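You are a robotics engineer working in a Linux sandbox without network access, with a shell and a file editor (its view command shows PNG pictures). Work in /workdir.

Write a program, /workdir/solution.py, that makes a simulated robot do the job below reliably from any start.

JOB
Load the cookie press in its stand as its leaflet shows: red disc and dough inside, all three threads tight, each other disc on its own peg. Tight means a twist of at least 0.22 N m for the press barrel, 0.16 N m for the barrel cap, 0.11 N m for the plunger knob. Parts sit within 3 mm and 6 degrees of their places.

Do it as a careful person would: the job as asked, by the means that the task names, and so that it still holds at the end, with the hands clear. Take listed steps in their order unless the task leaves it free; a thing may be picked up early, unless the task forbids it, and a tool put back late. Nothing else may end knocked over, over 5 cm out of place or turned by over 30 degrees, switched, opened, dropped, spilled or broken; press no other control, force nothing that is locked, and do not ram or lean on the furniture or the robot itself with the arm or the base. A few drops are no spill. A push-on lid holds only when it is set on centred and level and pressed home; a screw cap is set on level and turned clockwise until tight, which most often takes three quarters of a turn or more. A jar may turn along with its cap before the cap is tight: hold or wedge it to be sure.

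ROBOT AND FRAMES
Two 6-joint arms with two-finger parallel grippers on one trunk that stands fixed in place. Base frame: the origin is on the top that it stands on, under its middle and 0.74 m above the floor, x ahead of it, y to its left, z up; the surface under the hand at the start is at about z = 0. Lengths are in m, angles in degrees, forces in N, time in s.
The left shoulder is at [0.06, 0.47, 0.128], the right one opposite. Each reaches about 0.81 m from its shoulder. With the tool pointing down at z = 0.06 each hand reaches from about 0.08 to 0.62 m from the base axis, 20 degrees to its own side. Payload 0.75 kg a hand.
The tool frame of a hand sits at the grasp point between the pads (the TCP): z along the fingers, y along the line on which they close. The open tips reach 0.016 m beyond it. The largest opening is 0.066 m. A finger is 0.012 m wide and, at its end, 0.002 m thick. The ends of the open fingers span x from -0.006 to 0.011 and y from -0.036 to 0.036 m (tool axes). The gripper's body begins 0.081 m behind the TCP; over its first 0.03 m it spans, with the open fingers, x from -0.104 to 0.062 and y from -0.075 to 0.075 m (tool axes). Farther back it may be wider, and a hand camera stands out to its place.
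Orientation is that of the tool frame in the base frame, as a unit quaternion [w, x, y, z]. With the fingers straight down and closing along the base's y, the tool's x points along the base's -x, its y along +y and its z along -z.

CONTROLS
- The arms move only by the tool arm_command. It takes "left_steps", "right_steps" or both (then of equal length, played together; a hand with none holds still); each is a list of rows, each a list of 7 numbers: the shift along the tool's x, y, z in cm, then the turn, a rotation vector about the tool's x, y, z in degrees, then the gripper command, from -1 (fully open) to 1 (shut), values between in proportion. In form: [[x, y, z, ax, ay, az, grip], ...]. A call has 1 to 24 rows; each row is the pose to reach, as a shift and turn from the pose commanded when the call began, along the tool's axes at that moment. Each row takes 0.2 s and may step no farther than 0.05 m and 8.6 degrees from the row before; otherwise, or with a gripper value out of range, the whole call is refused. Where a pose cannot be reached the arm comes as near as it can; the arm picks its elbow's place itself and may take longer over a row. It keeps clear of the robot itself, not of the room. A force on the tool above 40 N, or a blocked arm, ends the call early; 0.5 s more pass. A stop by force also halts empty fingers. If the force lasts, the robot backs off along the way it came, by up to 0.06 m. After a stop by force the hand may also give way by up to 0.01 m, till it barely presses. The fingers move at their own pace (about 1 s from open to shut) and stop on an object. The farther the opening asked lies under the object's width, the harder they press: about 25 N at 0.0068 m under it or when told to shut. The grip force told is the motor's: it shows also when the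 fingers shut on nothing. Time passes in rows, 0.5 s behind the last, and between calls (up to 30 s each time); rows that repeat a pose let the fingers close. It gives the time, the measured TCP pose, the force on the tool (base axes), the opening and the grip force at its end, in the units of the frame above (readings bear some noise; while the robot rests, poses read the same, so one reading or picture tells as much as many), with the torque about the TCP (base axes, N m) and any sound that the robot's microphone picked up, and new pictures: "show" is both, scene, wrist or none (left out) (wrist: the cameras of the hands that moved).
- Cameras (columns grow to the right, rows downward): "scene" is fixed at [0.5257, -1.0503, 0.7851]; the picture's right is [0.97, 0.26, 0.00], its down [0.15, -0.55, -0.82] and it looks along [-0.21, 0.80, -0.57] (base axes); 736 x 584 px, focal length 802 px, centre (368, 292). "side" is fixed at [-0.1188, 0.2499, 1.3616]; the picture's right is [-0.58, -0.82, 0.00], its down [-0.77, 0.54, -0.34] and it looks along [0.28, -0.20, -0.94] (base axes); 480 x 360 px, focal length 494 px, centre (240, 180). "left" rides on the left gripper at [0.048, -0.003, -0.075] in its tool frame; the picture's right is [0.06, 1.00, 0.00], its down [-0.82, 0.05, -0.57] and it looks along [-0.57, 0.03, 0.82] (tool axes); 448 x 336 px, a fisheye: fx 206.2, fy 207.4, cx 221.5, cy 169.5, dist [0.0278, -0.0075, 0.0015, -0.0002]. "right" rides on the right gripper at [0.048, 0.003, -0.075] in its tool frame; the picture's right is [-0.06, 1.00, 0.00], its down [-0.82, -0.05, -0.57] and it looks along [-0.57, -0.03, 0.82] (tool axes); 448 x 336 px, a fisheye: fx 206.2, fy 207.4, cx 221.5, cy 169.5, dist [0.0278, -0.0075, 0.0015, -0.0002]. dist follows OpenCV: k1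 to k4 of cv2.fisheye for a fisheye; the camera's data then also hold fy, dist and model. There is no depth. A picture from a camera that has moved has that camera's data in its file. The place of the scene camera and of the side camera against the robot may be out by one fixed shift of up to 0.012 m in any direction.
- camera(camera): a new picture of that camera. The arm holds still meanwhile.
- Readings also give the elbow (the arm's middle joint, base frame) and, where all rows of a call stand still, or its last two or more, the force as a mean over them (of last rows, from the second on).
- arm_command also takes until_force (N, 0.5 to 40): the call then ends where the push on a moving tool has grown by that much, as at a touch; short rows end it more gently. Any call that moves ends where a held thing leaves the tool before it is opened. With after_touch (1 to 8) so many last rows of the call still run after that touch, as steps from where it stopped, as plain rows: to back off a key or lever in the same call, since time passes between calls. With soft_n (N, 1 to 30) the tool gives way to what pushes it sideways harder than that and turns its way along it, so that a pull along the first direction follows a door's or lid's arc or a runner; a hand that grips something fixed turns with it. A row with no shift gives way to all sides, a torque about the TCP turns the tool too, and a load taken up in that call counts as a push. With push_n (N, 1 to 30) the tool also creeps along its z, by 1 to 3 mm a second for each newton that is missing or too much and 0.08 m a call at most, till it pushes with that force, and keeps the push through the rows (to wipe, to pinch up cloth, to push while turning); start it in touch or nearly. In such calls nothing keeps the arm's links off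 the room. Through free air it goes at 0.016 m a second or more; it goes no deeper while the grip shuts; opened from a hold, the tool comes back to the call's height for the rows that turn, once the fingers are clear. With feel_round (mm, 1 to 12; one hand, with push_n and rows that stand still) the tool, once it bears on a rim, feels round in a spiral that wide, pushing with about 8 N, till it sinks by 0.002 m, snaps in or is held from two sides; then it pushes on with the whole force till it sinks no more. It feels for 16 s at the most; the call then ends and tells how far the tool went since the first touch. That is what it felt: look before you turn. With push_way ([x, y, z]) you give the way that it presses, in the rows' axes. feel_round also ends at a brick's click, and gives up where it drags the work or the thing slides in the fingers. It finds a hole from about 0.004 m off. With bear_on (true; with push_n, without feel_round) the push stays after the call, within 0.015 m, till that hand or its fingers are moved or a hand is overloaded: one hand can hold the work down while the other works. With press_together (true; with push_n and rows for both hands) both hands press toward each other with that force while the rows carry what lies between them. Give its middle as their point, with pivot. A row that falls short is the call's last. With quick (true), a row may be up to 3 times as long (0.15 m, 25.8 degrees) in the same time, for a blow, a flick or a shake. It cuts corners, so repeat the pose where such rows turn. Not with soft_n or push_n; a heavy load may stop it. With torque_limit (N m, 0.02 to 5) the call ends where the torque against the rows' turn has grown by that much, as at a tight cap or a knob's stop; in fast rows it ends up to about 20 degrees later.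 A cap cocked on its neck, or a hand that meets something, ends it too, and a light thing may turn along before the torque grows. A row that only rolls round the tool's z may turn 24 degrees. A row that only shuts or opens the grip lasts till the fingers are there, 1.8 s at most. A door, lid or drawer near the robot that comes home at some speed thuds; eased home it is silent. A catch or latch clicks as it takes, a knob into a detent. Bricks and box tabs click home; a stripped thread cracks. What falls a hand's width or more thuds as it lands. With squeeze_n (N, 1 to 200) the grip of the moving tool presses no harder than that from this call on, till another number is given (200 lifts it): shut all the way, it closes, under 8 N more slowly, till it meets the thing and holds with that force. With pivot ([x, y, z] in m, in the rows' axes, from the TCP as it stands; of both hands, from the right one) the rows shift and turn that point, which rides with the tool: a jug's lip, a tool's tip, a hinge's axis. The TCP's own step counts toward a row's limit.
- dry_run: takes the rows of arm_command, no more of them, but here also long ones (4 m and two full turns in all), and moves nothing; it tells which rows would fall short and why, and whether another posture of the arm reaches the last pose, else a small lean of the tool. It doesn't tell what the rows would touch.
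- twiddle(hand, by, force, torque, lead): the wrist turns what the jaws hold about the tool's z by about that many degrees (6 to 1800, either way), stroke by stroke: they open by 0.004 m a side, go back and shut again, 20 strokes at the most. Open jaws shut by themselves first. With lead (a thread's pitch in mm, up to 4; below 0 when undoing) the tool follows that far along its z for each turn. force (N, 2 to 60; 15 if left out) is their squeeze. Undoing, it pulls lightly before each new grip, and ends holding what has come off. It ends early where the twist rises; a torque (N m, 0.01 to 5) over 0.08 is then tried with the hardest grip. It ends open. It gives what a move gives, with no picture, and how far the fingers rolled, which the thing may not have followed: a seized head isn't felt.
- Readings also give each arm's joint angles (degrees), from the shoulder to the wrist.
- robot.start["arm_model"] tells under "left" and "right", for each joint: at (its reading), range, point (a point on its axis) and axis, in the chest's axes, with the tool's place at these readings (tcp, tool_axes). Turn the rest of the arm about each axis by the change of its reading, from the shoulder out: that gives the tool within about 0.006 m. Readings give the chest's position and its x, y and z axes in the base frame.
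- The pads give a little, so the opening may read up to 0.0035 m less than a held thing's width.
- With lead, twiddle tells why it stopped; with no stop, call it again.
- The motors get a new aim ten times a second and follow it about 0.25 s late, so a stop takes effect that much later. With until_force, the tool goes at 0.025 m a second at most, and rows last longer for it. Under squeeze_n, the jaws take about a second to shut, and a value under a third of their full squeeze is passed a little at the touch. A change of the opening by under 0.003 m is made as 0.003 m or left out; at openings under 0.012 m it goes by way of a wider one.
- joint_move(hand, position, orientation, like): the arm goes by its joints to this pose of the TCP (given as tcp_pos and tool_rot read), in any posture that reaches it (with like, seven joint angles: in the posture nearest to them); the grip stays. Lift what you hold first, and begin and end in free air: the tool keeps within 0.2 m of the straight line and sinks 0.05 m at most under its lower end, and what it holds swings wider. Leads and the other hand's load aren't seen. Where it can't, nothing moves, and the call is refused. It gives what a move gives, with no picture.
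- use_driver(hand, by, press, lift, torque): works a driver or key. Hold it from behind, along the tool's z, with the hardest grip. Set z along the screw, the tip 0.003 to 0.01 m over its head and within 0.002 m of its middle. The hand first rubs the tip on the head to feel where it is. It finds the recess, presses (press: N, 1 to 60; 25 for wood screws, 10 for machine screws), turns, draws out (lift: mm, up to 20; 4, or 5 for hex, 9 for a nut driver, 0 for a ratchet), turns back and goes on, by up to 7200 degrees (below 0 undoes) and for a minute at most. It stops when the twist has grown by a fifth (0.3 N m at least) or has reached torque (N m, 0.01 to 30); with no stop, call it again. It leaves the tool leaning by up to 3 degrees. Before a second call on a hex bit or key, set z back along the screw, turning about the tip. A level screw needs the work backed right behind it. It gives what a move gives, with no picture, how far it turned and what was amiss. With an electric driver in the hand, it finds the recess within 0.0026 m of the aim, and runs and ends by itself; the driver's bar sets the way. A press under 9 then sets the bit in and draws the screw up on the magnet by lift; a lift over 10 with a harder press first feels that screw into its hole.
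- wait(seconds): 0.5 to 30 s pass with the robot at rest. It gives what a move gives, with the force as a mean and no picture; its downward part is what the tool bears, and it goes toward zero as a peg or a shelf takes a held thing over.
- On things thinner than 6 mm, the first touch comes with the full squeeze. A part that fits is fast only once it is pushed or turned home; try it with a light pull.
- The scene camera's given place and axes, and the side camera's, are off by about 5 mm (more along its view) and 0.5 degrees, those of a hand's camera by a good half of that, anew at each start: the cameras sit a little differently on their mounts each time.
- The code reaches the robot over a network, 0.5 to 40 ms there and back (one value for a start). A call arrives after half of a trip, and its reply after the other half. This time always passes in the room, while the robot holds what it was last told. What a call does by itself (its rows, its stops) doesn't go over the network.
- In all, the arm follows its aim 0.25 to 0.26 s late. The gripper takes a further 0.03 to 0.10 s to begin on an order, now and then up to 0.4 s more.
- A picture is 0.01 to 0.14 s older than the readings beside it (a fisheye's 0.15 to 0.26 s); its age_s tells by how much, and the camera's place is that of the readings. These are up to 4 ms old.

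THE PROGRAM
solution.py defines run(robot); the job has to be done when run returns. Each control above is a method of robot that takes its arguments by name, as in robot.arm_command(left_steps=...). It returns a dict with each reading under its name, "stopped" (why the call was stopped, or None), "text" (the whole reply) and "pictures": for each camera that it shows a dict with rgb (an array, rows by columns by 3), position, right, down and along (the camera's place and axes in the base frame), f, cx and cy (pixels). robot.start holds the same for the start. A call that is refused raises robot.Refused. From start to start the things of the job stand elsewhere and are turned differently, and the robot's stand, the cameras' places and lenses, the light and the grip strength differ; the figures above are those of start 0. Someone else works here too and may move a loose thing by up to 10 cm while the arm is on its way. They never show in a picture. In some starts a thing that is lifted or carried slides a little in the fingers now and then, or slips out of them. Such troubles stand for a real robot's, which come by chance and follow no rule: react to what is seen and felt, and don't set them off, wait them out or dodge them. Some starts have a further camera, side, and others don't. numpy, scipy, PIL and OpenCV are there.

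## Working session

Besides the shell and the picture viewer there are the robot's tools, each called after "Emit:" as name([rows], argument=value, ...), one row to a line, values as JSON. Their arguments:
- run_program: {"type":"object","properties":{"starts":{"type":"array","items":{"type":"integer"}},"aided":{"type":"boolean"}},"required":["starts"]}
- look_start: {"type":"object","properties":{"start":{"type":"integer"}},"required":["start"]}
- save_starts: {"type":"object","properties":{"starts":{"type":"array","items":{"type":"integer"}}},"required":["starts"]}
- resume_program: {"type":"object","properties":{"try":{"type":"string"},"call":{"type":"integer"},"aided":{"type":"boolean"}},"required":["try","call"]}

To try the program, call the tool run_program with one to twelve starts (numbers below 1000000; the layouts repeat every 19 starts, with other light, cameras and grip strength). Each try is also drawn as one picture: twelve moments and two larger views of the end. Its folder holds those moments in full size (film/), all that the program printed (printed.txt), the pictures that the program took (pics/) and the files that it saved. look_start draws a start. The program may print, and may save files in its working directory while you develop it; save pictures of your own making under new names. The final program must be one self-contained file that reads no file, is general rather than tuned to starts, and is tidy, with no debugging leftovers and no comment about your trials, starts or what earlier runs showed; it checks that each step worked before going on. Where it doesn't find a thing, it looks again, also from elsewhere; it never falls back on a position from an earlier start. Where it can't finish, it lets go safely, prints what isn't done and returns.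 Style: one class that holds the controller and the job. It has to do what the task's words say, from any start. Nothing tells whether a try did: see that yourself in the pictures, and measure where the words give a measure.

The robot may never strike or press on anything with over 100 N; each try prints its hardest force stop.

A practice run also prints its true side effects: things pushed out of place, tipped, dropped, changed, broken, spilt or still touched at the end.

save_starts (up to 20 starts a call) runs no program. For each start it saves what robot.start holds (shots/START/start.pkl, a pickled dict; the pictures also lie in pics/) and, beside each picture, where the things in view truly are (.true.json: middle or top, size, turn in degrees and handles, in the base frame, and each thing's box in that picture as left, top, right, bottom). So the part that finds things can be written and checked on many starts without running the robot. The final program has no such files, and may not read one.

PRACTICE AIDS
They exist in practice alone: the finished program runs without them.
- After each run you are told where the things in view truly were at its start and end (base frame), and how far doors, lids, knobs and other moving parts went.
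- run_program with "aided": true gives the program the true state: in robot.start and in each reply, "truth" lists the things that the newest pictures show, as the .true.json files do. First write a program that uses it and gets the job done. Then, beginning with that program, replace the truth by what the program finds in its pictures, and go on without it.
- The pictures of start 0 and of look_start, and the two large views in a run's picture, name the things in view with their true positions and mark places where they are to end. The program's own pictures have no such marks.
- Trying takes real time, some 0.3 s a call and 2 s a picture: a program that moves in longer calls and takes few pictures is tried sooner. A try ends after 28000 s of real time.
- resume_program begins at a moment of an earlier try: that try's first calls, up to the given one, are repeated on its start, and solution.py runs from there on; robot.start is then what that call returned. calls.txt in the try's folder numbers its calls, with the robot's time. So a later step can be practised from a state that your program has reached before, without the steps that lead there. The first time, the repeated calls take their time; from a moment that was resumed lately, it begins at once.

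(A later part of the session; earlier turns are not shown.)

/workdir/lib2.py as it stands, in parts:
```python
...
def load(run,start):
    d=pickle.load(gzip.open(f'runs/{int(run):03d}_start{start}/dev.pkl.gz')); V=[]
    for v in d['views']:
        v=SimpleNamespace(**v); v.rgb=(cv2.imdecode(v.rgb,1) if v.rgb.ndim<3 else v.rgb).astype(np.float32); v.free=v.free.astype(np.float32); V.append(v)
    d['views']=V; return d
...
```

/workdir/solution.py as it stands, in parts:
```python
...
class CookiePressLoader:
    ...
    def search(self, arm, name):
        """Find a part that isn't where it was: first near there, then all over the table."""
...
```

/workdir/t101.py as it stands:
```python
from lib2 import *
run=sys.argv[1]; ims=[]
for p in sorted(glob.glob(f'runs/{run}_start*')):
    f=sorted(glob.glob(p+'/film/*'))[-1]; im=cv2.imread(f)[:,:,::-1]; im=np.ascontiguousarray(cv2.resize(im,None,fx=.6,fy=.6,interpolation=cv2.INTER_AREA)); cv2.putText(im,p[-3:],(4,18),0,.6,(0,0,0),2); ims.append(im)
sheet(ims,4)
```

Emit:
run_program(starts=[200,201,203,204,205,207,214,216,218,225])

```text
start 200: the program ran to its end; ended at 1339 s after 981 calls; force stops 0; side effects: none; picture: runs/117_start200/film.png
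truly, at the start (base frame, m): press stand middle [0.167, -0.076, 0.028], turned -93.0 degrees; nose ring middle [0.151, 0.126, 0.01], turned 83.0 degrees; blue disc middle [0.115, -0.25, 0.016], turned -100.0 degrees; red disc middle [0.188, -0.263, 0.016], turned -100.0 degrees; green disc middle [0.26, -0.277, 0.016], turned -100.0 degrees; yellow disc middle [0.333, -0.29, 0.016], turned -100.0 degrees; chilled dough log middle [0.2, 0.245, 0.034], turned -106.0 degrees; press plunger middle [0.3, -0.167, 0.045], turned 164.0 degrees; press barrel middle [0.393, 0.234, 0.026], turned -15.0 degrees; barrel cap middle [0.361, -0.078, 0.009], turned -6.0 degrees; plunger knob middle [0.365, 0.133, 0.016], turned -128.0 degrees; ribbed drainer middle [0.224, -0.27, 0.007], turned -100.0 degrees; white saucer middle [0.2, 0.245, 0.007], turned -106.0 degrees; press leaflet middle [0.584, -0.03, 0.133], turned -90.0 degrees; cake pillar middle [0.307, -0.58, 0.05], turned -90.0 degrees; sugar bee middle [0.255, -0.58, 0.038], turned 0.0 degrees
truly, at the end (base frame, m): press stand middle [0.168, -0.08, 0.028], turned -93.0 degrees; nose ring middle [0.172, -0.013, 0.032], turned 62.0 degrees; blue disc middle [0.2, -0.094, 0.041], turned 90.0 degrees; red disc middle [0.172, -0.014, 0.028], turned -61.0 degrees; green disc middle [0.136, -0.089, 0.041], turned 90.0 degrees; yellow disc middle [0.164, -0.155, 0.041], turned -59.0 degrees; chilled dough log middle [0.172, -0.013, 0.061], turned -142.0 degrees; press plunger middle [0.171, -0.013, 0.136], turned -6.0 degrees; press barrel middle [0.172, -0.013, 0.081], turned -95.0 degrees; barrel cap middle [0.172, -0.013, 0.128], turned -168.0 degrees; plunger knob middle [0.171, -0.013, 0.185], turned 8.0 degrees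; cake pillar middle [0.307, -0.58, 0.05], turned -90.0 degrees; sugar bee middle [0.255, -0.58, 0.038], turned 0.0 degrees; sugar bee middle [0.203, -0.58, 0.038], turned 0.0 degrees; ribbed drainer middle [0.224, -0.27, 0.007], turned -100.0 degrees; cake pillar middle [0.307, -0.635, 0.05], turned -90.0 degrees
The cookie press is loaded.

start 201: the program ran to its end; ended at 1514 s after 1096 calls; force stops 0; side effects: none; picture: runs/117_start201/film.png
truly, at the start (base frame, m): press stand middle [0.291, -0.025, 0.028], turned -90.0 degrees; nose ring middle [0.11, 0.094, 0.01], turned 129.0 degrees; blue disc middle [0.331, -0.27, 0.016], turned -86.0 degrees; red disc middle [0.405, -0.265, 0.016], turned -86.0 degrees; green disc middle [0.479, -0.259, 0.016], turned -86.0 degrees; yellow disc middle [0.553, -0.254, 0.016], turned -86.0 degrees; chilled dough log middle [0.177, 0.259, 0.034], turned -91.0 degrees; press plunger middle [0.417, 0.217, 0.045], turned -175.0 degrees; press barrel middle [0.58, 0.308, 0.026], turned -4.0 degrees; barrel cap middle [0.446, 0.101, 0.009], turned -70.0 degrees; plunger knob middle [0.443, -0.114, 0.016], turned 74.0 degrees; ribbed drainer middle [0.442, -0.262, 0.007], turned -86.0 degrees; white saucer middle [0.177, 0.259, 0.007], turned -91.0 degrees; press leaflet middle [0.626, 0.012, 0.133], turned -92.0 degrees; cake pillar middle [0.357, -0.53, 0.05], turned -90.0 degrees; sugar bee middle [0.305, -0.53, 0.038], turned 0.0 degrees
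truly, at the end (base frame, m): press stand middle [0.29, -0.023, 0.028], turned -90.0 degrees; nose ring middle [0.289, 0.046, 0.032], turned 140.0 degrees; blue disc middle [0.322, -0.035, 0.041], turned -145.0 degrees; red disc middle [0.291, 0.046, 0.028], turned -63.0 degrees; green disc middle [0.26, -0.035, 0.041], turned 95.0 degrees; yellow disc middle [0.291, -0.1, 0.041], turned -55.0 degrees; chilled dough log middle [0.287, 0.045, 0.061], turned -95.0 degrees; press plunger middle [0.289, 0.046, 0.136], turned -37.0 degrees; press barrel middle [0.289, 0.046, 0.081], turned -97.0 degrees; barrel cap middle [0.289, 0.046, 0.128], turned 98.0 degrees; plunger knob middle [0.289, 0.046, 0.185], turned -102.0 degrees; sugar bee middle [0.253, -0.53, 0.038], turned 0.0 degrees; sugar bee middle [0.305, -0.53, 0.038], turned 0.0 degrees; cake pillar middle [0.357, -0.53, 0.05], turned -90.0 degrees; sugar bee middle [0.253, -0.585, 0.038], turned 0.0 degrees; sugar bee middle [0.305, -0.585, 0.038], turned 0.0 degrees
Trying again: the barrel's thread did not catch, so its other end goes down.
The cookie press is loaded.

start 203: the program ran to its end; ended at 1636 s after 1223 calls; force stops 0; side effects: none; picture: runs/117_start203/film.png
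truly, at the start (base frame, m): press stand middle [0.241, -0.046, 0.028], turned 9.0 degrees; nose ring middle [0.406, 0.095, 0.01], turned -21.0 degrees; blue disc middle [0.234, -0.275, 0.016], turned -67.0 degrees; red disc middle [0.302, -0.247, 0.016], turned -67.0 degrees; green disc middle [0.371, -0.219, 0.016], turned -67.0 degrees; yellow disc middle [0.439, -0.19, 0.016], turned -67.0 degrees; chilled dough log middle [0.289, 0.189, 0.034], turned -88.0 degrees; press plunger middle [0.448, -0.029, 0.045], turned -17.0 degrees; press barrel middle [0.459, 0.343, 0.026], turned 53.0 degrees; barrel cap middle [0.261, 0.293, 0.009], turned 171.0 degrees; plunger knob middle [0.269, 0.085, 0.016], turned 110.0 degrees; white saucer middle [0.289, 0.189, 0.007], turned -88.0 degrees; ribbed drainer middle [0.336, -0.233, 0.007], turned -67.0 degrees; press leaflet middle [0.626, 0.059, 0.133], turned -91.0 degrees; sugar bee middle [0.305, -0.53, 0.038], turned 0.0 degrees; cake pillar middle [0.357, -0.53, 0.05], turned -90.0 degrees
truly, at the end (base frame, m): press stand middle [0.242, -0.05, 0.028], turned 10.0 degrees; nose ring middle [0.175, -0.062, 0.032], turned -62.0 degrees; blue disc middle [0.249, -0.017, 0.041], turned -42.0 degrees; red disc middle [0.174, -0.061, 0.028], turned -54.0 degrees; green disc middle [0.258, -0.08, 0.041], turned -162.0 degrees; yellow disc middle [0.316, -0.037, 0.041], turned -57.0 degrees; chilled dough log middle [0.175, -0.062, 0.061], turned -136.0 degrees; press plunger middle [0.174, -0.061, 0.136], turned 112.0 degrees; press barrel middle [0.175, -0.062, 0.081], turned -80.0 degrees; barrel cap middle [0.175, -0.062, 0.128], turned -64.0 degrees; plunger knob middle [0.174, -0.061, 0.185], turned -101.0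 degrees; sugar bee middle [0.305, -0.53, 0.038], turned 0.0 degrees; sugar bee middle [0.253, -0.53, 0.038], turned 0.0 degrees; cake pillar middle [0.357, -0.53, 0.05], turned -90.0 degrees; sugar bee middle [0.305, -0.585, 0.038], turned 0.0 degrees; sugar bee middle [0.253, -0.585, 0.038], turned 0.0 degrees
The cookie press is loaded.

start 204: the program ran to its end; ended at 1551 s after 1138 calls; force stops 0; side effects: none; picture: runs/117_start204/film.png
truly, at the start (base frame, m): press stand middle [0.192, -0.065, 0.028], turned -65.0 degrees; nose ring middle [0.14, 0.145, 0.01], turned 114.0 degrees; blue disc middle [0.235, -0.277, 0.016], turned -88.0 degrees; red disc middle [0.309, -0.274, 0.016], turned -88.0 degrees; green disc middle [0.383, -0.271, 0.016], turned -88.0 degrees; yellow disc middle [0.457, -0.267, 0.016], turned -88.0 degrees; chilled dough log middle [0.314, 0.242, 0.034], turned -87.0 degrees; press plunger middle [0.437, 0.222, 0.045], turned -118.0 degrees; press barrel middle [0.388, 0.06, 0.026], turned 10.0 degrees; barrel cap middle [0.391, -0.033, 0.009], turned 92.0 degrees; plunger knob middle [0.465, -0.121, 0.016], turned -58.0 degrees; ribbed drainer middle [0.346, -0.272, 0.007], turned -88.0 degrees; white saucer middle [0.314, 0.242, 0.007], turned -87.0 degrees; press leaflet middle [0.612, 0.11, 0.133], turned -88.0 degrees; cake pillar middle [0.357, -0.53, 0.05], turned -90.0 degrees; sugar bee middle [0.305, -0.53, 0.038], turned 0.0 degrees
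truly, at the end (base frame, m): press stand middle [0.191, -0.067, 0.028], turned -64.0 degrees; nose ring middle [0.16, -0.006, 0.032], turned 91.0 degrees; blue disc middle [0.224, -0.063, 0.041], turned -122.0 degrees; red disc middle [0.161, -0.004, 0.028], turned -68.0 degrees; green disc middle [0.169, -0.092, 0.041], turned 118.0 degrees; yellow disc middle [0.223, -0.136, 0.041], turned -32.0 degrees; chilled dough log middle [0.161, -0.004, 0.061], turned -147.0 degrees; press plunger middle [0.16, -0.006, 0.136], turned -36.0 degrees; press barrel middle [0.16, -0.006, 0.081], turned -89.0 degrees; barrel cap middle [0.16, -0.006, 0.128], turned -71.0 degrees; plunger knob middle [0.16, -0.006, 0.185], turned 103.0 degrees; sugar bee middle [0.305, -0.53, 0.038], turned 0.0 degrees; sugar bee middle [0.253, -0.53, 0.038], turned 0.0 degrees; cake pillar middle [0.357, -0.53, 0.05], turned -90.0 degrees; sugar bee middle [0.305, -0.585, 0.038], turned 0.0 degrees; sugar bee middle [0.253, -0.585, 0.038], turned 0.0 degrees
Trying again: the barrel's thread did not catch, so its other end goes down.
The cookie press is loaded.

start 205: the program ran to its end; ended at 1465 s after 1050 calls; force stops 0; side effects: none; picture: runs/117_start205/film.png
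truly, at the start (base frame, m): press stand middle [0.206, -0.07, 0.028], turned -90.0 degrees; nose ring middle [0.335, -0.163, 0.01], turned -145.0 degrees; blue disc middle [0.02, -0.279, 0.016], turned -104.0 degrees; red disc middle [0.091, -0.297, 0.016], turned -104.0 degrees; green disc middle [0.163, -0.314, 0.016], turned -104.0 degrees; yellow disc middle [0.235, -0.332, 0.016], turned -104.0 degrees; chilled dough log middle [0.116, 0.228, 0.034], turned -88.0 degrees; press plunger middle [0.068, 0.101, 0.045], turned -39.0 degrees; press barrel middle [0.251, 0.124, 0.026], turned 123.0 degrees; barrel cap middle [0.388, 0.33, 0.009], turned 131.0 degrees; plunger knob middle [0.096, -0.068, 0.016], turned -101.0 degrees; cake pillar middle [0.257, -0.58, 0.05], turned -90.0 degrees; honeycomb plate middle [0.36, -0.635, 0.037], turned -90.0 degrees; cake pillar middle [0.257, -0.635, 0.05], turned -90.0 degrees; sugar bee middle [0.205, -0.58, 0.038], turned 0.0 degrees; sugar bee middle [0.205, -0.635, 0.038], turned 0.0 degrees
truly, at the end (base frame, m): press stand middle [0.204, -0.075, 0.028], turned -89.0 degrees; nose ring middle [0.203, -0.007, 0.032], turned -117.0 degrees; blue disc middle [0.238, -0.085, 0.041], turned 94.0 degrees; red disc middle [0.202, -0.008, 0.028], turned -162.0 degrees; green disc middle [0.171, -0.088, 0.041], turned 88.0 degrees; yellow disc middle [0.204, -0.15, 0.041], turned -62.0 degrees; chilled dough log middle [0.204, -0.01, 0.061], turned -94.0 degrees; press plunger middle [0.203, -0.008, 0.136], turned 108.0 degrees; press barrel middle [0.203, -0.007, 0.081], turned -77.0 degrees; barrel cap middle [0.203, -0.007, 0.128], turned -102.0 degrees; plunger knob middle [0.203, -0.008, 0.185], turned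 120.0 degrees; cake pillar middle [0.257, -0.58, 0.05], turned -90.0 degrees; sugar bee middle [0.205, -0.58, 0.038], turned 0.0 degrees; sugar bee middle [0.153, -0.58, 0.038], turned 0.0 degrees; cake pillar middle [0.257, -0.635, 0.05], turned -90.0 degrees; ribbed drainer middle [0.127, -0.305, 0.007], turned -104.0 degrees
Trying again: the barrel's thread did not catch, so its other end goes down.
The cookie press is loaded.

start 207: the program ran to its end; ended at 1505 s after 1136 calls; force stops 0; side effects: none; picture: runs/117_start207/film.png
truly, at the start (base frame, m): press stand middle [0.31, -0.02, 0.028], turned -90.0 degrees; nose ring middle [0.454, 0.093, 0.01], turned 52.0 degrees; blue disc middle [0.174, -0.288, 0.016], turned -81.0 degrees; red disc middle [0.247, -0.276, 0.016], turned -81.0 degrees; green disc middle [0.32, -0.265, 0.016], turned -81.0 degrees; yellow disc middle [0.393, -0.253, 0.016], turned -81.0 degrees; chilled dough log middle [0.303, 0.274, 0.034], turned -106.0 degrees; press plunger middle [0.449, -0.115, 0.045], turned 23.0 degrees; press barrel middle [0.171, 0.101, 0.026], turned 41.0 degrees; barrel cap middle [0.495, 0.309, 0.009], turned -143.0 degrees; plunger knob middle [0.133, -0.049, 0.016], turned 169.0 degrees; ribbed drainer middle [0.283, -0.271, 0.007], turned -81.0 degrees; white saucer middle [0.303, 0.274, 0.007], turned -106.0 degrees; press leaflet middle [0.623, -0.035, 0.133], turned -90.0 degrees; sugar bee middle [0.305, -0.53, 0.038], turned 0.0 degrees; cake pillar middle [0.357, -0.53, 0.05], turned -90.0 degrees
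truly, at the end (base frame, m): press stand middle [0.311, -0.017, 0.028], turned -90.0 degrees; nose ring middle [0.311, 0.052, 0.032], turned 32.0 degrees; blue disc middle [0.342, -0.028, 0.041], turned -154.0 degrees; red disc middle [0.311, 0.052, 0.028], turned -105.0 degrees; green disc middle [0.28, -0.028, 0.041], turned 99.0 degrees; yellow disc middle [0.311, -0.093, 0.041], turned -51.0 degrees; chilled dough log middle [0.312, 0.051, 0.061], turned -132.0 degrees; press plunger middle [0.31, 0.052, 0.136], turned 180.0 degrees; press barrel middle [0.311, 0.052, 0.081], turned -80.0 degrees; barrel cap middle [0.311, 0.052, 0.128], turned -6.0 degrees; plunger knob middle [0.31, 0.052, 0.185], turned -30.0 degrees; sugar bee middle [0.305, -0.53, 0.038], turned 0.0 degrees; sugar bee middle [0.253, -0.53, 0.038], turned 0.0 degrees; cake pillar middle [0.357, -0.53, 0.05], turned -90.0 degrees; sugar bee middle [0.305, -0.585, 0.038], turned 0.0 degrees; sugar bee middle [0.253, -0.585, 0.038], turned 0.0 degrees
The cookie press is loaded.

start 214: the program ran to its end; ended at 1592 s after 1150 calls; force stops 0; side effects: none; picture: runs/117_start214/film.png
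truly, at the start (base frame, m): press stand middle [0.297, -0.053, 0.028], turned -95.0 degrees; nose ring middle [0.449, 0.263, 0.01], turned -160.0 degrees; blue disc middle [0.212, -0.289, 0.016], turned -89.0 degrees; red disc middle [0.286, -0.287, 0.016], turned -89.0 degrees; green disc middle [0.36, -0.286, 0.016], turned -89.0 degrees; yellow disc middle [0.434, -0.284, 0.016], turned -89.0 degrees; chilled dough log middle [0.232, 0.307, 0.034], turned -70.0 degrees; press plunger middle [0.367, 0.381, 0.045], turned -3.0 degrees; press barrel middle [0.127, 0.042, 0.026], turned -98.0 degrees; barrel cap middle [0.438, -0.09, 0.009], turned -146.0 degrees; plunger knob middle [0.428, 0.092, 0.016], turned 14.0 degrees; ribbed drainer middle [0.323, -0.287, 0.007], turned -89.0 degrees; white saucer middle [0.232, 0.307, 0.007], turned -70.0 degrees; press leaflet middle [0.612, 0.063, 0.133], turned -89.0 degrees; sugar bee middle [0.305, -0.53, 0.038], turned 0.0 degrees; cake pillar middle [0.357, -0.53, 0.05], turned -90.0 degrees
truly, at the end (base frame, m): press stand middle [0.289, -0.056, 0.028], turned -92.0 degrees; nose ring middle [0.292, 0.013, 0.032], turned 156.0 degrees; blue disc middle [0.322, -0.069, 0.041], turned -152.0 degrees; red disc middle [0.291, 0.012, 0.028], turned -76.0 degrees; green disc middle [0.257, -0.067, 0.041], turned -4.0 degrees; yellow disc middle [0.285, -0.133, 0.041], turned -61.0 degrees; chilled dough log middle [0.294, 0.013, 0.061], turned -58.0 degrees; press plunger middle [0.291, 0.013, 0.136], turned 73.0 degrees; press barrel middle [0.292, 0.013, 0.081], turned -76.0 degrees; barrel cap middle [0.292, 0.013, 0.128], turned 37.0 degrees; plunger knob middle [0.291, 0.013, 0.185], turned 122.0 degrees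; sugar bee middle [0.305, -0.53, 0.038], turned 0.0 degrees; sugar bee middle [0.253, -0.53, 0.038], turned 0.0 degrees; cake pillar middle [0.357, -0.53, 0.05], turned -90.0 degrees; sugar bee middle [0.305, -0.585, 0.038], turned 0.0 degrees; sugar bee middle [0.253, -0.585, 0.038], turned 0.0 degrees
The cookie press is loaded.

start 216: the program ran to its end; ended at 2671 s after 2154 calls; force stops 0; side effects: none; picture: runs/117_start216/film.png
truly, at the start (base frame, m): press stand middle [0.373, 0.019, 0.028], turned -170.0 degrees; nose ring middle [0.271, 0.182, 0.01], turned -169.0 degrees; blue disc middle [0.236, -0.232, 0.016], turned -84.0 degrees; red disc middle [0.31, -0.224, 0.016], turned -84.0 degrees; green disc middle [0.384, -0.216, 0.016], turned -84.0 degrees; yellow disc middle [0.457, -0.207, 0.016], turned -84.0 degrees; chilled dough log middle [0.249, 0.329, 0.034], turned -88.0 degrees; press plunger middle [0.485, 0.273, 0.045], turned -108.0 degrees; press barrel middle [0.137, -0.009, 0.026], turned -109.0 degrees; barrel cap middle [0.457, 0.16, 0.009], turned 68.0 degrees; plunger knob middle [0.4, -0.107, 0.016], turned -96.0 degrees; ribbed drainer middle [0.347, -0.22, 0.007], turned -84.0 degrees; press leaflet middle [0.618, 0.013, 0.133], turned -89.0 degrees; cake pillar middle [0.357, -0.53, 0.05], turned -90.0 degrees; white saucer middle [0.249, 0.329, 0.007], turned -88.0 degrees; sugar bee middle [0.305, -0.53, 0.038], turned 0.0 degrees
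truly, at the end (base frame, m): press stand middle [0.378, 0.017, 0.028], turned -171.0 degrees; nose ring middle [0.444, 0.029, 0.032], turned 164.0 degrees; blue disc middle [0.37, -0.017, 0.041], turned 137.0 degrees; red disc middle [0.444, 0.028, 0.028], turned 108.0 degrees; green disc middle [0.362, 0.048, 0.041], turned -74.0 degrees; yellow disc middle [0.303, 0.006, 0.041], turned -74.0 degrees; chilled dough log middle [0.445, 0.027, 0.061], turned -122.0 degrees; press plunger middle [0.444, 0.03, 0.136], turned 28.0 degrees; press barrel middle [0.444, 0.029, 0.081], turned -4.0 degrees; barrel cap middle [0.444, 0.029, 0.128], turned -124.0 degrees; plunger knob middle [0.444, 0.03, 0.185], turned -80.0 degrees; sugar bee middle [0.253, -0.53, 0.038], turned 0.0 degrees; sugar bee middle [0.305, -0.53, 0.038], turned 0.0 degrees; cake pillar middle [0.357, -0.53, 0.05], turned -90.0 degrees; sugar bee middle [0.253, -0.585, 0.038], turned 0.0 degrees; sugar bee middle [0.305, -0.585, 0.038], turned 0.0 degrees
Trying again: the ring part does not sit in its place.
Trying again: the knob part does not go into its place.
Trying again: the knob part does not go into its place.
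Trying again: the knob part does not go into its place.
The cookie press is loaded.

start 218: the program ran to its end; ended at 1765 s after 1305 calls; force stops 0; side effects: none; picture: runs/117_start218/film.png
truly, at the start (base frame, m): press stand middle [0.308, -0.083, 0.028], turned -95.0 degrees; nose ring middle [0.163, -0.12, 0.01], turned -177.0 degrees; blue disc middle [0.246, -0.367, 0.016], turned -79.0 degrees; red disc middle [0.319, -0.353, 0.016], turned -79.0 degrees; green disc middle [0.391, -0.338, 0.016], turned -79.0 degrees; yellow disc middle [0.464, -0.324, 0.016], turned -79.0 degrees; chilled dough log middle [0.394, 0.237, 0.034], turned -84.0 degrees; press plunger middle [0.496, 0.046, 0.045], turned -8.0 degrees; press barrel middle [0.126, 0.003, 0.026], turned 122.0 degrees; barrel cap middle [0.531, 0.239, 0.009], turned -85.0 degrees; plunger knob middle [0.44, -0.025, 0.016], turned -101.0 degrees; ribbed drainer middle [0.355, -0.345, 0.007], turned -79.0 degrees; white saucer middle [0.394, 0.237, 0.007], turned -84.0 degrees; press leaflet middle [0.634, -0.03, 0.133], turned -90.0 degrees; cake pillar middle [0.357, -0.58, 0.05], turned -90.0 degrees; sugar bee middle [0.305, -0.58, 0.038], turned 0.0 degrees
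truly, at the end (base frame, m): press stand middle [0.305, -0.083, 0.028], turned -94.0 degrees; nose ring middle [0.309, -0.015, 0.032], turned 144.0 degrees; blue disc middle [0.335, -0.098, 0.041], turned -175.0 degrees; red disc middle [0.308, -0.015, 0.028], turned -58.0 degrees; green disc middle [0.273, -0.093, 0.041], turned 105.0 degrees; yellow disc middle [0.299, -0.16, 0.041], turned -37.0 degrees; chilled dough log middle [0.308, -0.014, 0.061], turned -130.0 degrees; press plunger middle [0.309, -0.016, 0.136], turned 126.0 degrees; press barrel middle [0.309, -0.015, 0.081], turned -90.0 degrees; barrel cap middle [0.309, -0.015, 0.128], turned 41.0 degrees; plunger knob middle [0.309, -0.016, 0.185], turned 35.0 degrees; sugar bee middle [0.305, -0.58, 0.038], turned 0.0 degrees; sugar bee middle [0.253, -0.58, 0.038], turned 0.0 degrees; cake pillar middle [0.357, -0.58, 0.05], turned -90.0 degrees; ribbed drainer middle [0.355, -0.345, 0.007], turned -79.0 degrees; sugar bee middle [0.305, -0.635, 0.038], turned 0.0 degrees
Trying again: the barrel's thread did not catch, so its other end goes down.
Trying again: the blue part slipped from the fingers.
The cookie press is loaded.

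start 225: the program ran to its end; ended at 1517 s after 1152 calls; force stops 0; side effects: none; picture: runs/117_start225/film.png
truly, at the start (base frame, m): press stand middle [0.21, -0.078, 0.028], turned 27.0 degrees; nose ring middle [0.162, 0.102, 0.01], turned 164.0 degrees; blue disc middle [0.124, -0.266, 0.016], turned -94.0 degrees; red disc middle [0.198, -0.271, 0.016], turned -94.0 degrees; green disc middle [0.272, -0.277, 0.016], turned -94.0 degrees; yellow disc middle [0.345, -0.282, 0.016], turned -94.0 degrees; chilled dough log middle [0.243, 0.25, 0.034], turned -110.0 degrees; press plunger middle [0.378, 0.404, 0.045], turned -1.0 degrees; press barrel middle [0.095, 0.29, 0.026], turned -85.0 degrees; barrel cap middle [0.391, 0.117, 0.009], turned 7.0 degrees; plunger knob middle [0.383, -0.092, 0.016], turned 169.0 degrees; ribbed drainer middle [0.235, -0.274, 0.007], turned -94.0 degrees; press leaflet middle [0.572, -0.017, 0.133], turned -91.0 degrees; white saucer middle [0.243, 0.25, 0.007], turned -110.0 degrees; cake pillar middle [0.307, -0.53, 0.05], turned -90.0 degrees; sugar bee middle [0.255, -0.53, 0.038], turned 0.0 degrees
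truly, at the end (base frame, m): press stand middle [0.21, -0.075, 0.028], turned 26.0 degrees; nose ring middle [0.148, -0.104, 0.032], turned 152.0 degrees; blue disc middle [0.207, -0.04, 0.041], turned -23.0 degrees; red disc middle [0.147, -0.105, 0.028], turned -44.0 degrees; green disc middle [0.236, -0.099, 0.041], turned -143.0 degrees; yellow disc middle [0.278, -0.042, 0.041], turned -53.0 degrees; chilled dough log middle [0.148, -0.107, 0.061], turned -122.0 degrees; press plunger middle [0.147, -0.105, 0.136], turned 96.0 degrees; press barrel middle [0.148, -0.104, 0.081], turned -83.0 degrees; barrel cap middle [0.148, -0.104, 0.128], turned -163.0 degrees; plunger knob middle [0.147, -0.105, 0.185], turned -46.0 degrees; cake pillar middle [0.307, -0.53, 0.05], turned -90.0 degrees; sugar bee middle [0.255, -0.53, 0.038], turned 0.0 degrees; sugar bee middle [0.203, -0.53, 0.038], turned 0.0 degrees; cake pillar middle [0.307, -0.585, 0.05], turned -90.0 degrees; sugar bee middle [0.255, -0.585, 0.038], turned 0.0 degrees
The cookie press is loaded.
```

```bash
cd /workdir && cat > t118.py <<'E'
import numpy as np,re,glob
# stand x y yaw | ring blue red green yellow dough plunger barrel cap knob  (mm)
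D={200:[(168,-80,-93),(172,-13),(200,-94),(172,-14),(136,-89),(164,-155),(172,-13),(171,-13),(172,-13),(172,-13),(171,-13)],
201:[(290,-23,-90),(289,46),(322,-35),(291,46),(260,-35),(291,-100),(287,45),(289,46),(289,46),(289,46),(289,46)],
203:[(242,-50,10),(175,-62),(249,-17),(174,-61),(258,-80),(316,-37),(175,-62),(174,-61),(175,-62),(175,-62),(174,-61)],
204:[(191,-67,-64),(160,-6),(224,-63),(161,-4),(169,-92),(223,-136),(161,-4),(160,-6),(160,-6),(160,-6),(160,-6)],
205:[(204,-75,-89),(203,-7),(238,-85),(202,-8),(171,-88),(204,-150),(204,-10),(203,-8),(203,-7),(203,-7),(203,-8)],
207:[(311,-17,-90),(311,52),(342,-28),(311,52),(280,-28),(311,-93),(312,51),(310,52),(311,52),(311,52),(310,52)],
214:[(289,-56,-92),(292,13),(322,-69),(291,12),(257,-67),(285,-133),(294,13),(291,13),(292,13),(292,13),(291,13)],
216:[(378,17,-171),(444,29),(370,-17),(444,28),(362,48),(303,6),(445,27),(444,30),(444,29),(444,29),(444,30)],
218:[(305,-83,-94),(309,-15),(335,-98),(308,-15),(273,-93),(299,-160),(308,-14),(309,-16),(309,-15),(309,-15),(309,-16)],
225:[(210,-75,26),(148,-104),(207,-40),(147,-105),(236,-99),(278,-42),(148,-107),(147,-105),(148,-104),(148,-104),(147,-105)]}
N='ring blue red green yellow dough plunger barrel cap knob'.split(); P=dict(blue=(12,32),green=(12,-32),yellow=(76,0),ring=(-68,0))
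for s,((x,y,a),*r) in D.items():
    a=np.radians(a); R=np.array([[np.cos(a),-np.sin(a)],[np.sin(a),np.cos(a)]]); r=dict(zip(N,map(np.array,r)))
    print(s,' '.join(f"{n} {np.linalg.norm(p-((x,y)+R@P[n] if n in P else r['barrel'])):.1f}" for n,p in r.items()))
o=[]
for f in glob.glob('runs/*/log.txt'):
    L=[l for l in open(f) if 'TRUTH' in l and re.search(r'dough \[[^\]]*\] z31 ',l) and re.search(r'barrel \[[^\]]*\] z31 t0',l)]
    if L:
        g=lambda n:np.array(re.search(n+r' \[([^\]]*)\]',L[-1])[1].split(),float); o.append(np.linalg.norm(g('dough')-g('barrel')))
print(len(o),np.sort(o).round(1))
E
python3 t118.py; f=$(ls shots/*/pics/*scene.true.json shots/*/*scene.true.json 2>/dev/null | head -1); python3 - <<E
import json
d=json.load(open("$f")); d=d if isinstance(d,list) else d.get('things',d)
for t in d:
    if any(k in str(t)[:60] for k in('dough','barrel','plunger')): print(t)
E
python3 t101.py 117; cmp solution.py solution_117.py && echo same
```

```text
200 ring 1.0 blue 0.8 red 1.0 green 1.4 yellow 0.9 dough 0.0 plunger 1.0 barrel 0.0 cap 0.0 knob 1.0
201 ring 1.4 blue 0.0 red 2.0 green 2.0 yellow 1.4 dough 2.2 plunger 0.0 barrel 0.0 cap 0.0 knob 0.0
203 ring 0.2 blue 1.0 red 1.4 green 1.5 yellow 0.9 dough 0.0 plunger 1.4 barrel 0.0 cap 0.0 knob 1.4
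204 ring 1.2 blue 1.3 red 2.2 green 1.5 yellow 1.5 dough 2.2 plunger 0.0 barrel 0.0 cap 0.0 knob 0.0
205 ring 0.2 blue 2.3 red 1.4 green 1.3 yellow 1.7 dough 3.2 plunger 1.0 barrel 0.0 cap 0.0 knob 1.0
207 ring 1.0 blue 1.4 red 0.0 green 1.4 yellow 0.0 dough 1.4 plunger 1.0 barrel 0.0 cap 0.0 knob 1.0
214 ring 1.2 blue 1.4 red 1.4 green 0.4 yellow 1.7 dough 2.0 plunger 1.0 barrel 0.0 cap 0.0 knob 1.0
216 ring 1.8 blue 1.3 red 1.0 green 1.5 yellow 0.9 dough 2.2 plunger 1.0 barrel 0.0 cap 0.0 knob 1.0
218 ring 0.8 blue 1.3 red 1.0 green 0.8 yellow 1.4 dough 1.4 plunger 1.0 barrel 0.0 cap 0.0 knob 1.0
225 ring 1.2 blue 1.0 red 1.4 green 1.3 yellow 0.4 dough 3.0 plunger 1.4 barrel 0.0 cap 0.0 knob 1.4
68 [0.  0.  0.  0.9 0.9 0.9 1.  1.4 1.4 1.4 1.4 1.4 1.5 1.5 1.5 1.9 2.  2.
 2.  2.  2.  2.  2.  2.  2.  2.  2.  2.  2.  2.  2.  2.  2.2 2.2 2.2 2.2
 2.2 2.2 2.2 2.2 2.2 2.2 2.2 2.2 2.2 2.2 2.2 2.2 2.2 2.2 2.2 2.2 2.2 2.2
 2.3 2.3 2.3 2.8 2.8 2.8 2.8 2.8 2.8 2.8 2.8 2.8 2.8 3.3]
{'name': 'chilled dough log', 'centre': [0.257, 0.248, 0.034], 'size': [0.043, 0.043, 0.06], 'yaw': -75.0, 'tilt': 0, 'foot_top_z': [0.004, 0.064], 'box': [397, 206, 420, 241]}
{'name': 'press plunger', 'centre': [0.138, 0.116, 0.045], 'size': [0.046, 0.046, 0.09], 'yaw': 68.0, 'tilt': 0, 'foot_top_z': [0.0, 0.09], 'box': [315, 220, 340, 271]}
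{'name': 'press barrel', 'centre': [0.481, 0.205, 0.026], 'size': [0.053, 0.053, 0.1], 'yaw': -3.0, 'tilt': 90, 'foot_top_z': [0.0, 0.053], 'box': [495, 235, 556, 272]}
{'name': 'barrel cap', 'centre': [0.26, 0.122, 0.009], 'size': [0.062, 0.062, 0.017], 'yaw': 176.0, 'tilt': 0, 'foot_top_z': [0.0, 0.017], 'box': [377, 256, 411, 282]}
{'name': 'plunger knob', 'centre': [0.39, 0.127, 0.016], 'size': [0.04, 0.04, 0.031], 'yaw': -73.0, 'tilt': 0, 'foot_top_z': [0.0, 0.031], 'box': [456, 262, 479, 285]}
same
```

View /workdir/v/a.png

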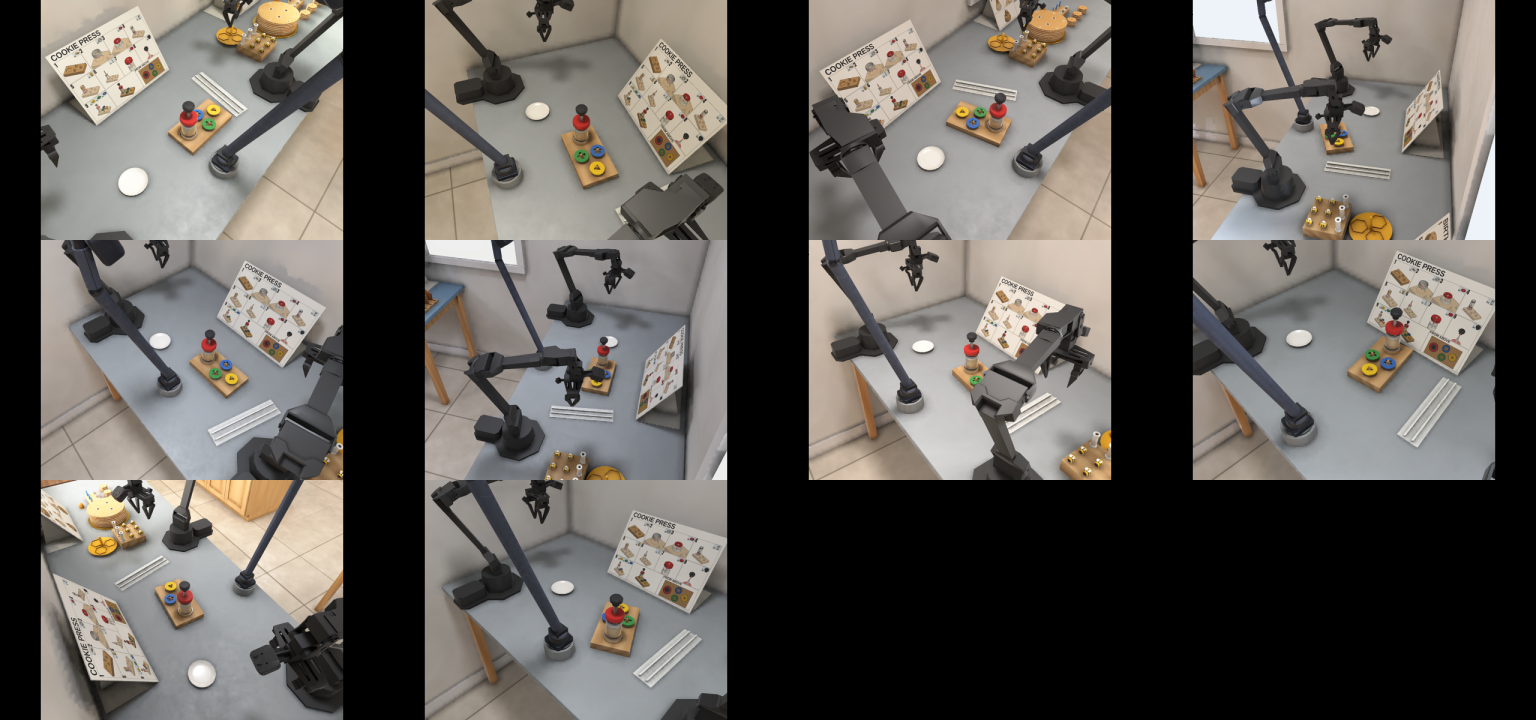

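View /workdir/runs/117_start216/film.png

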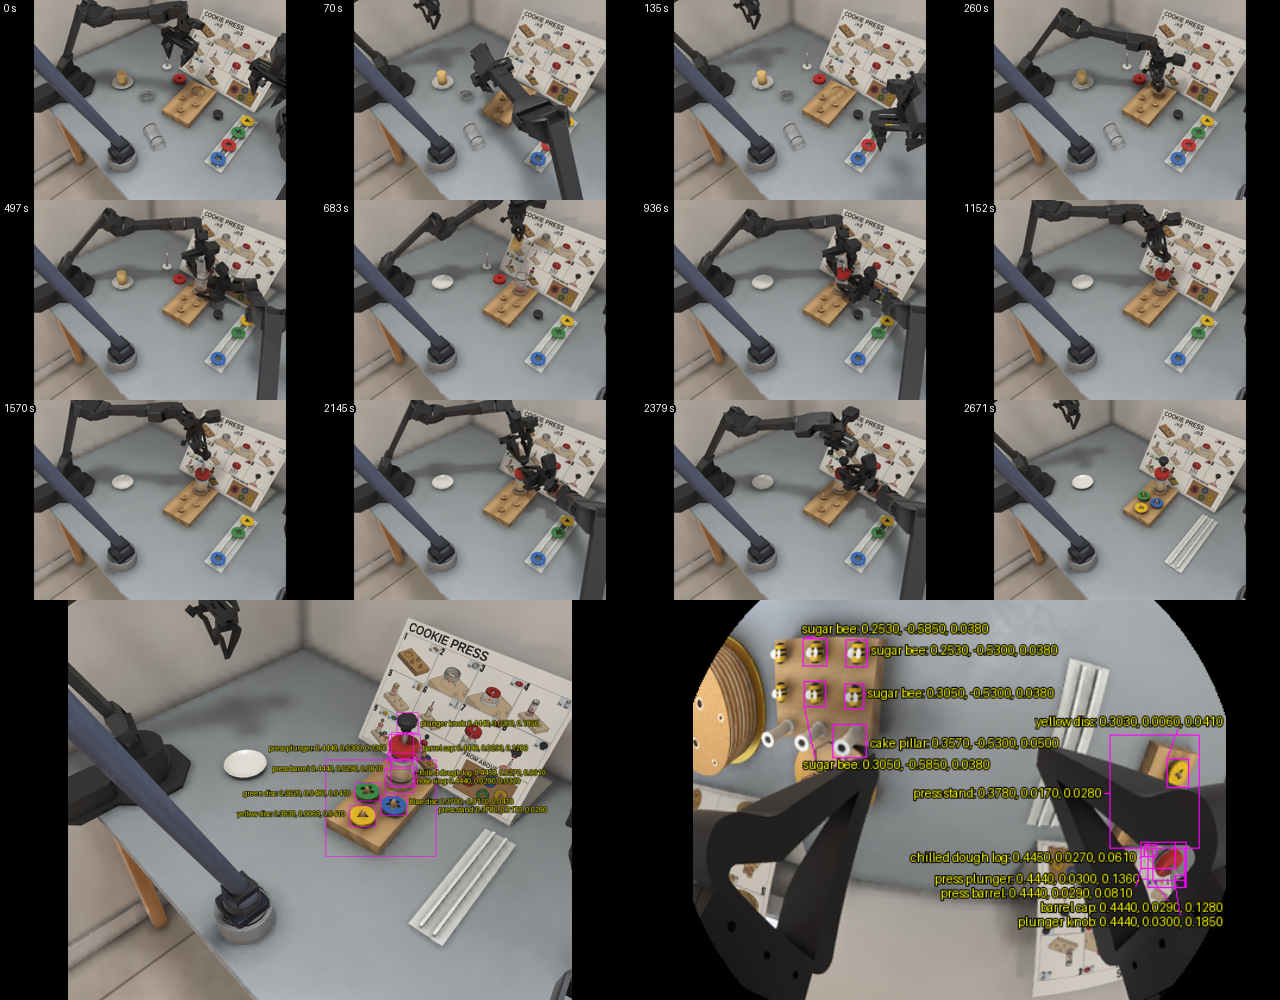

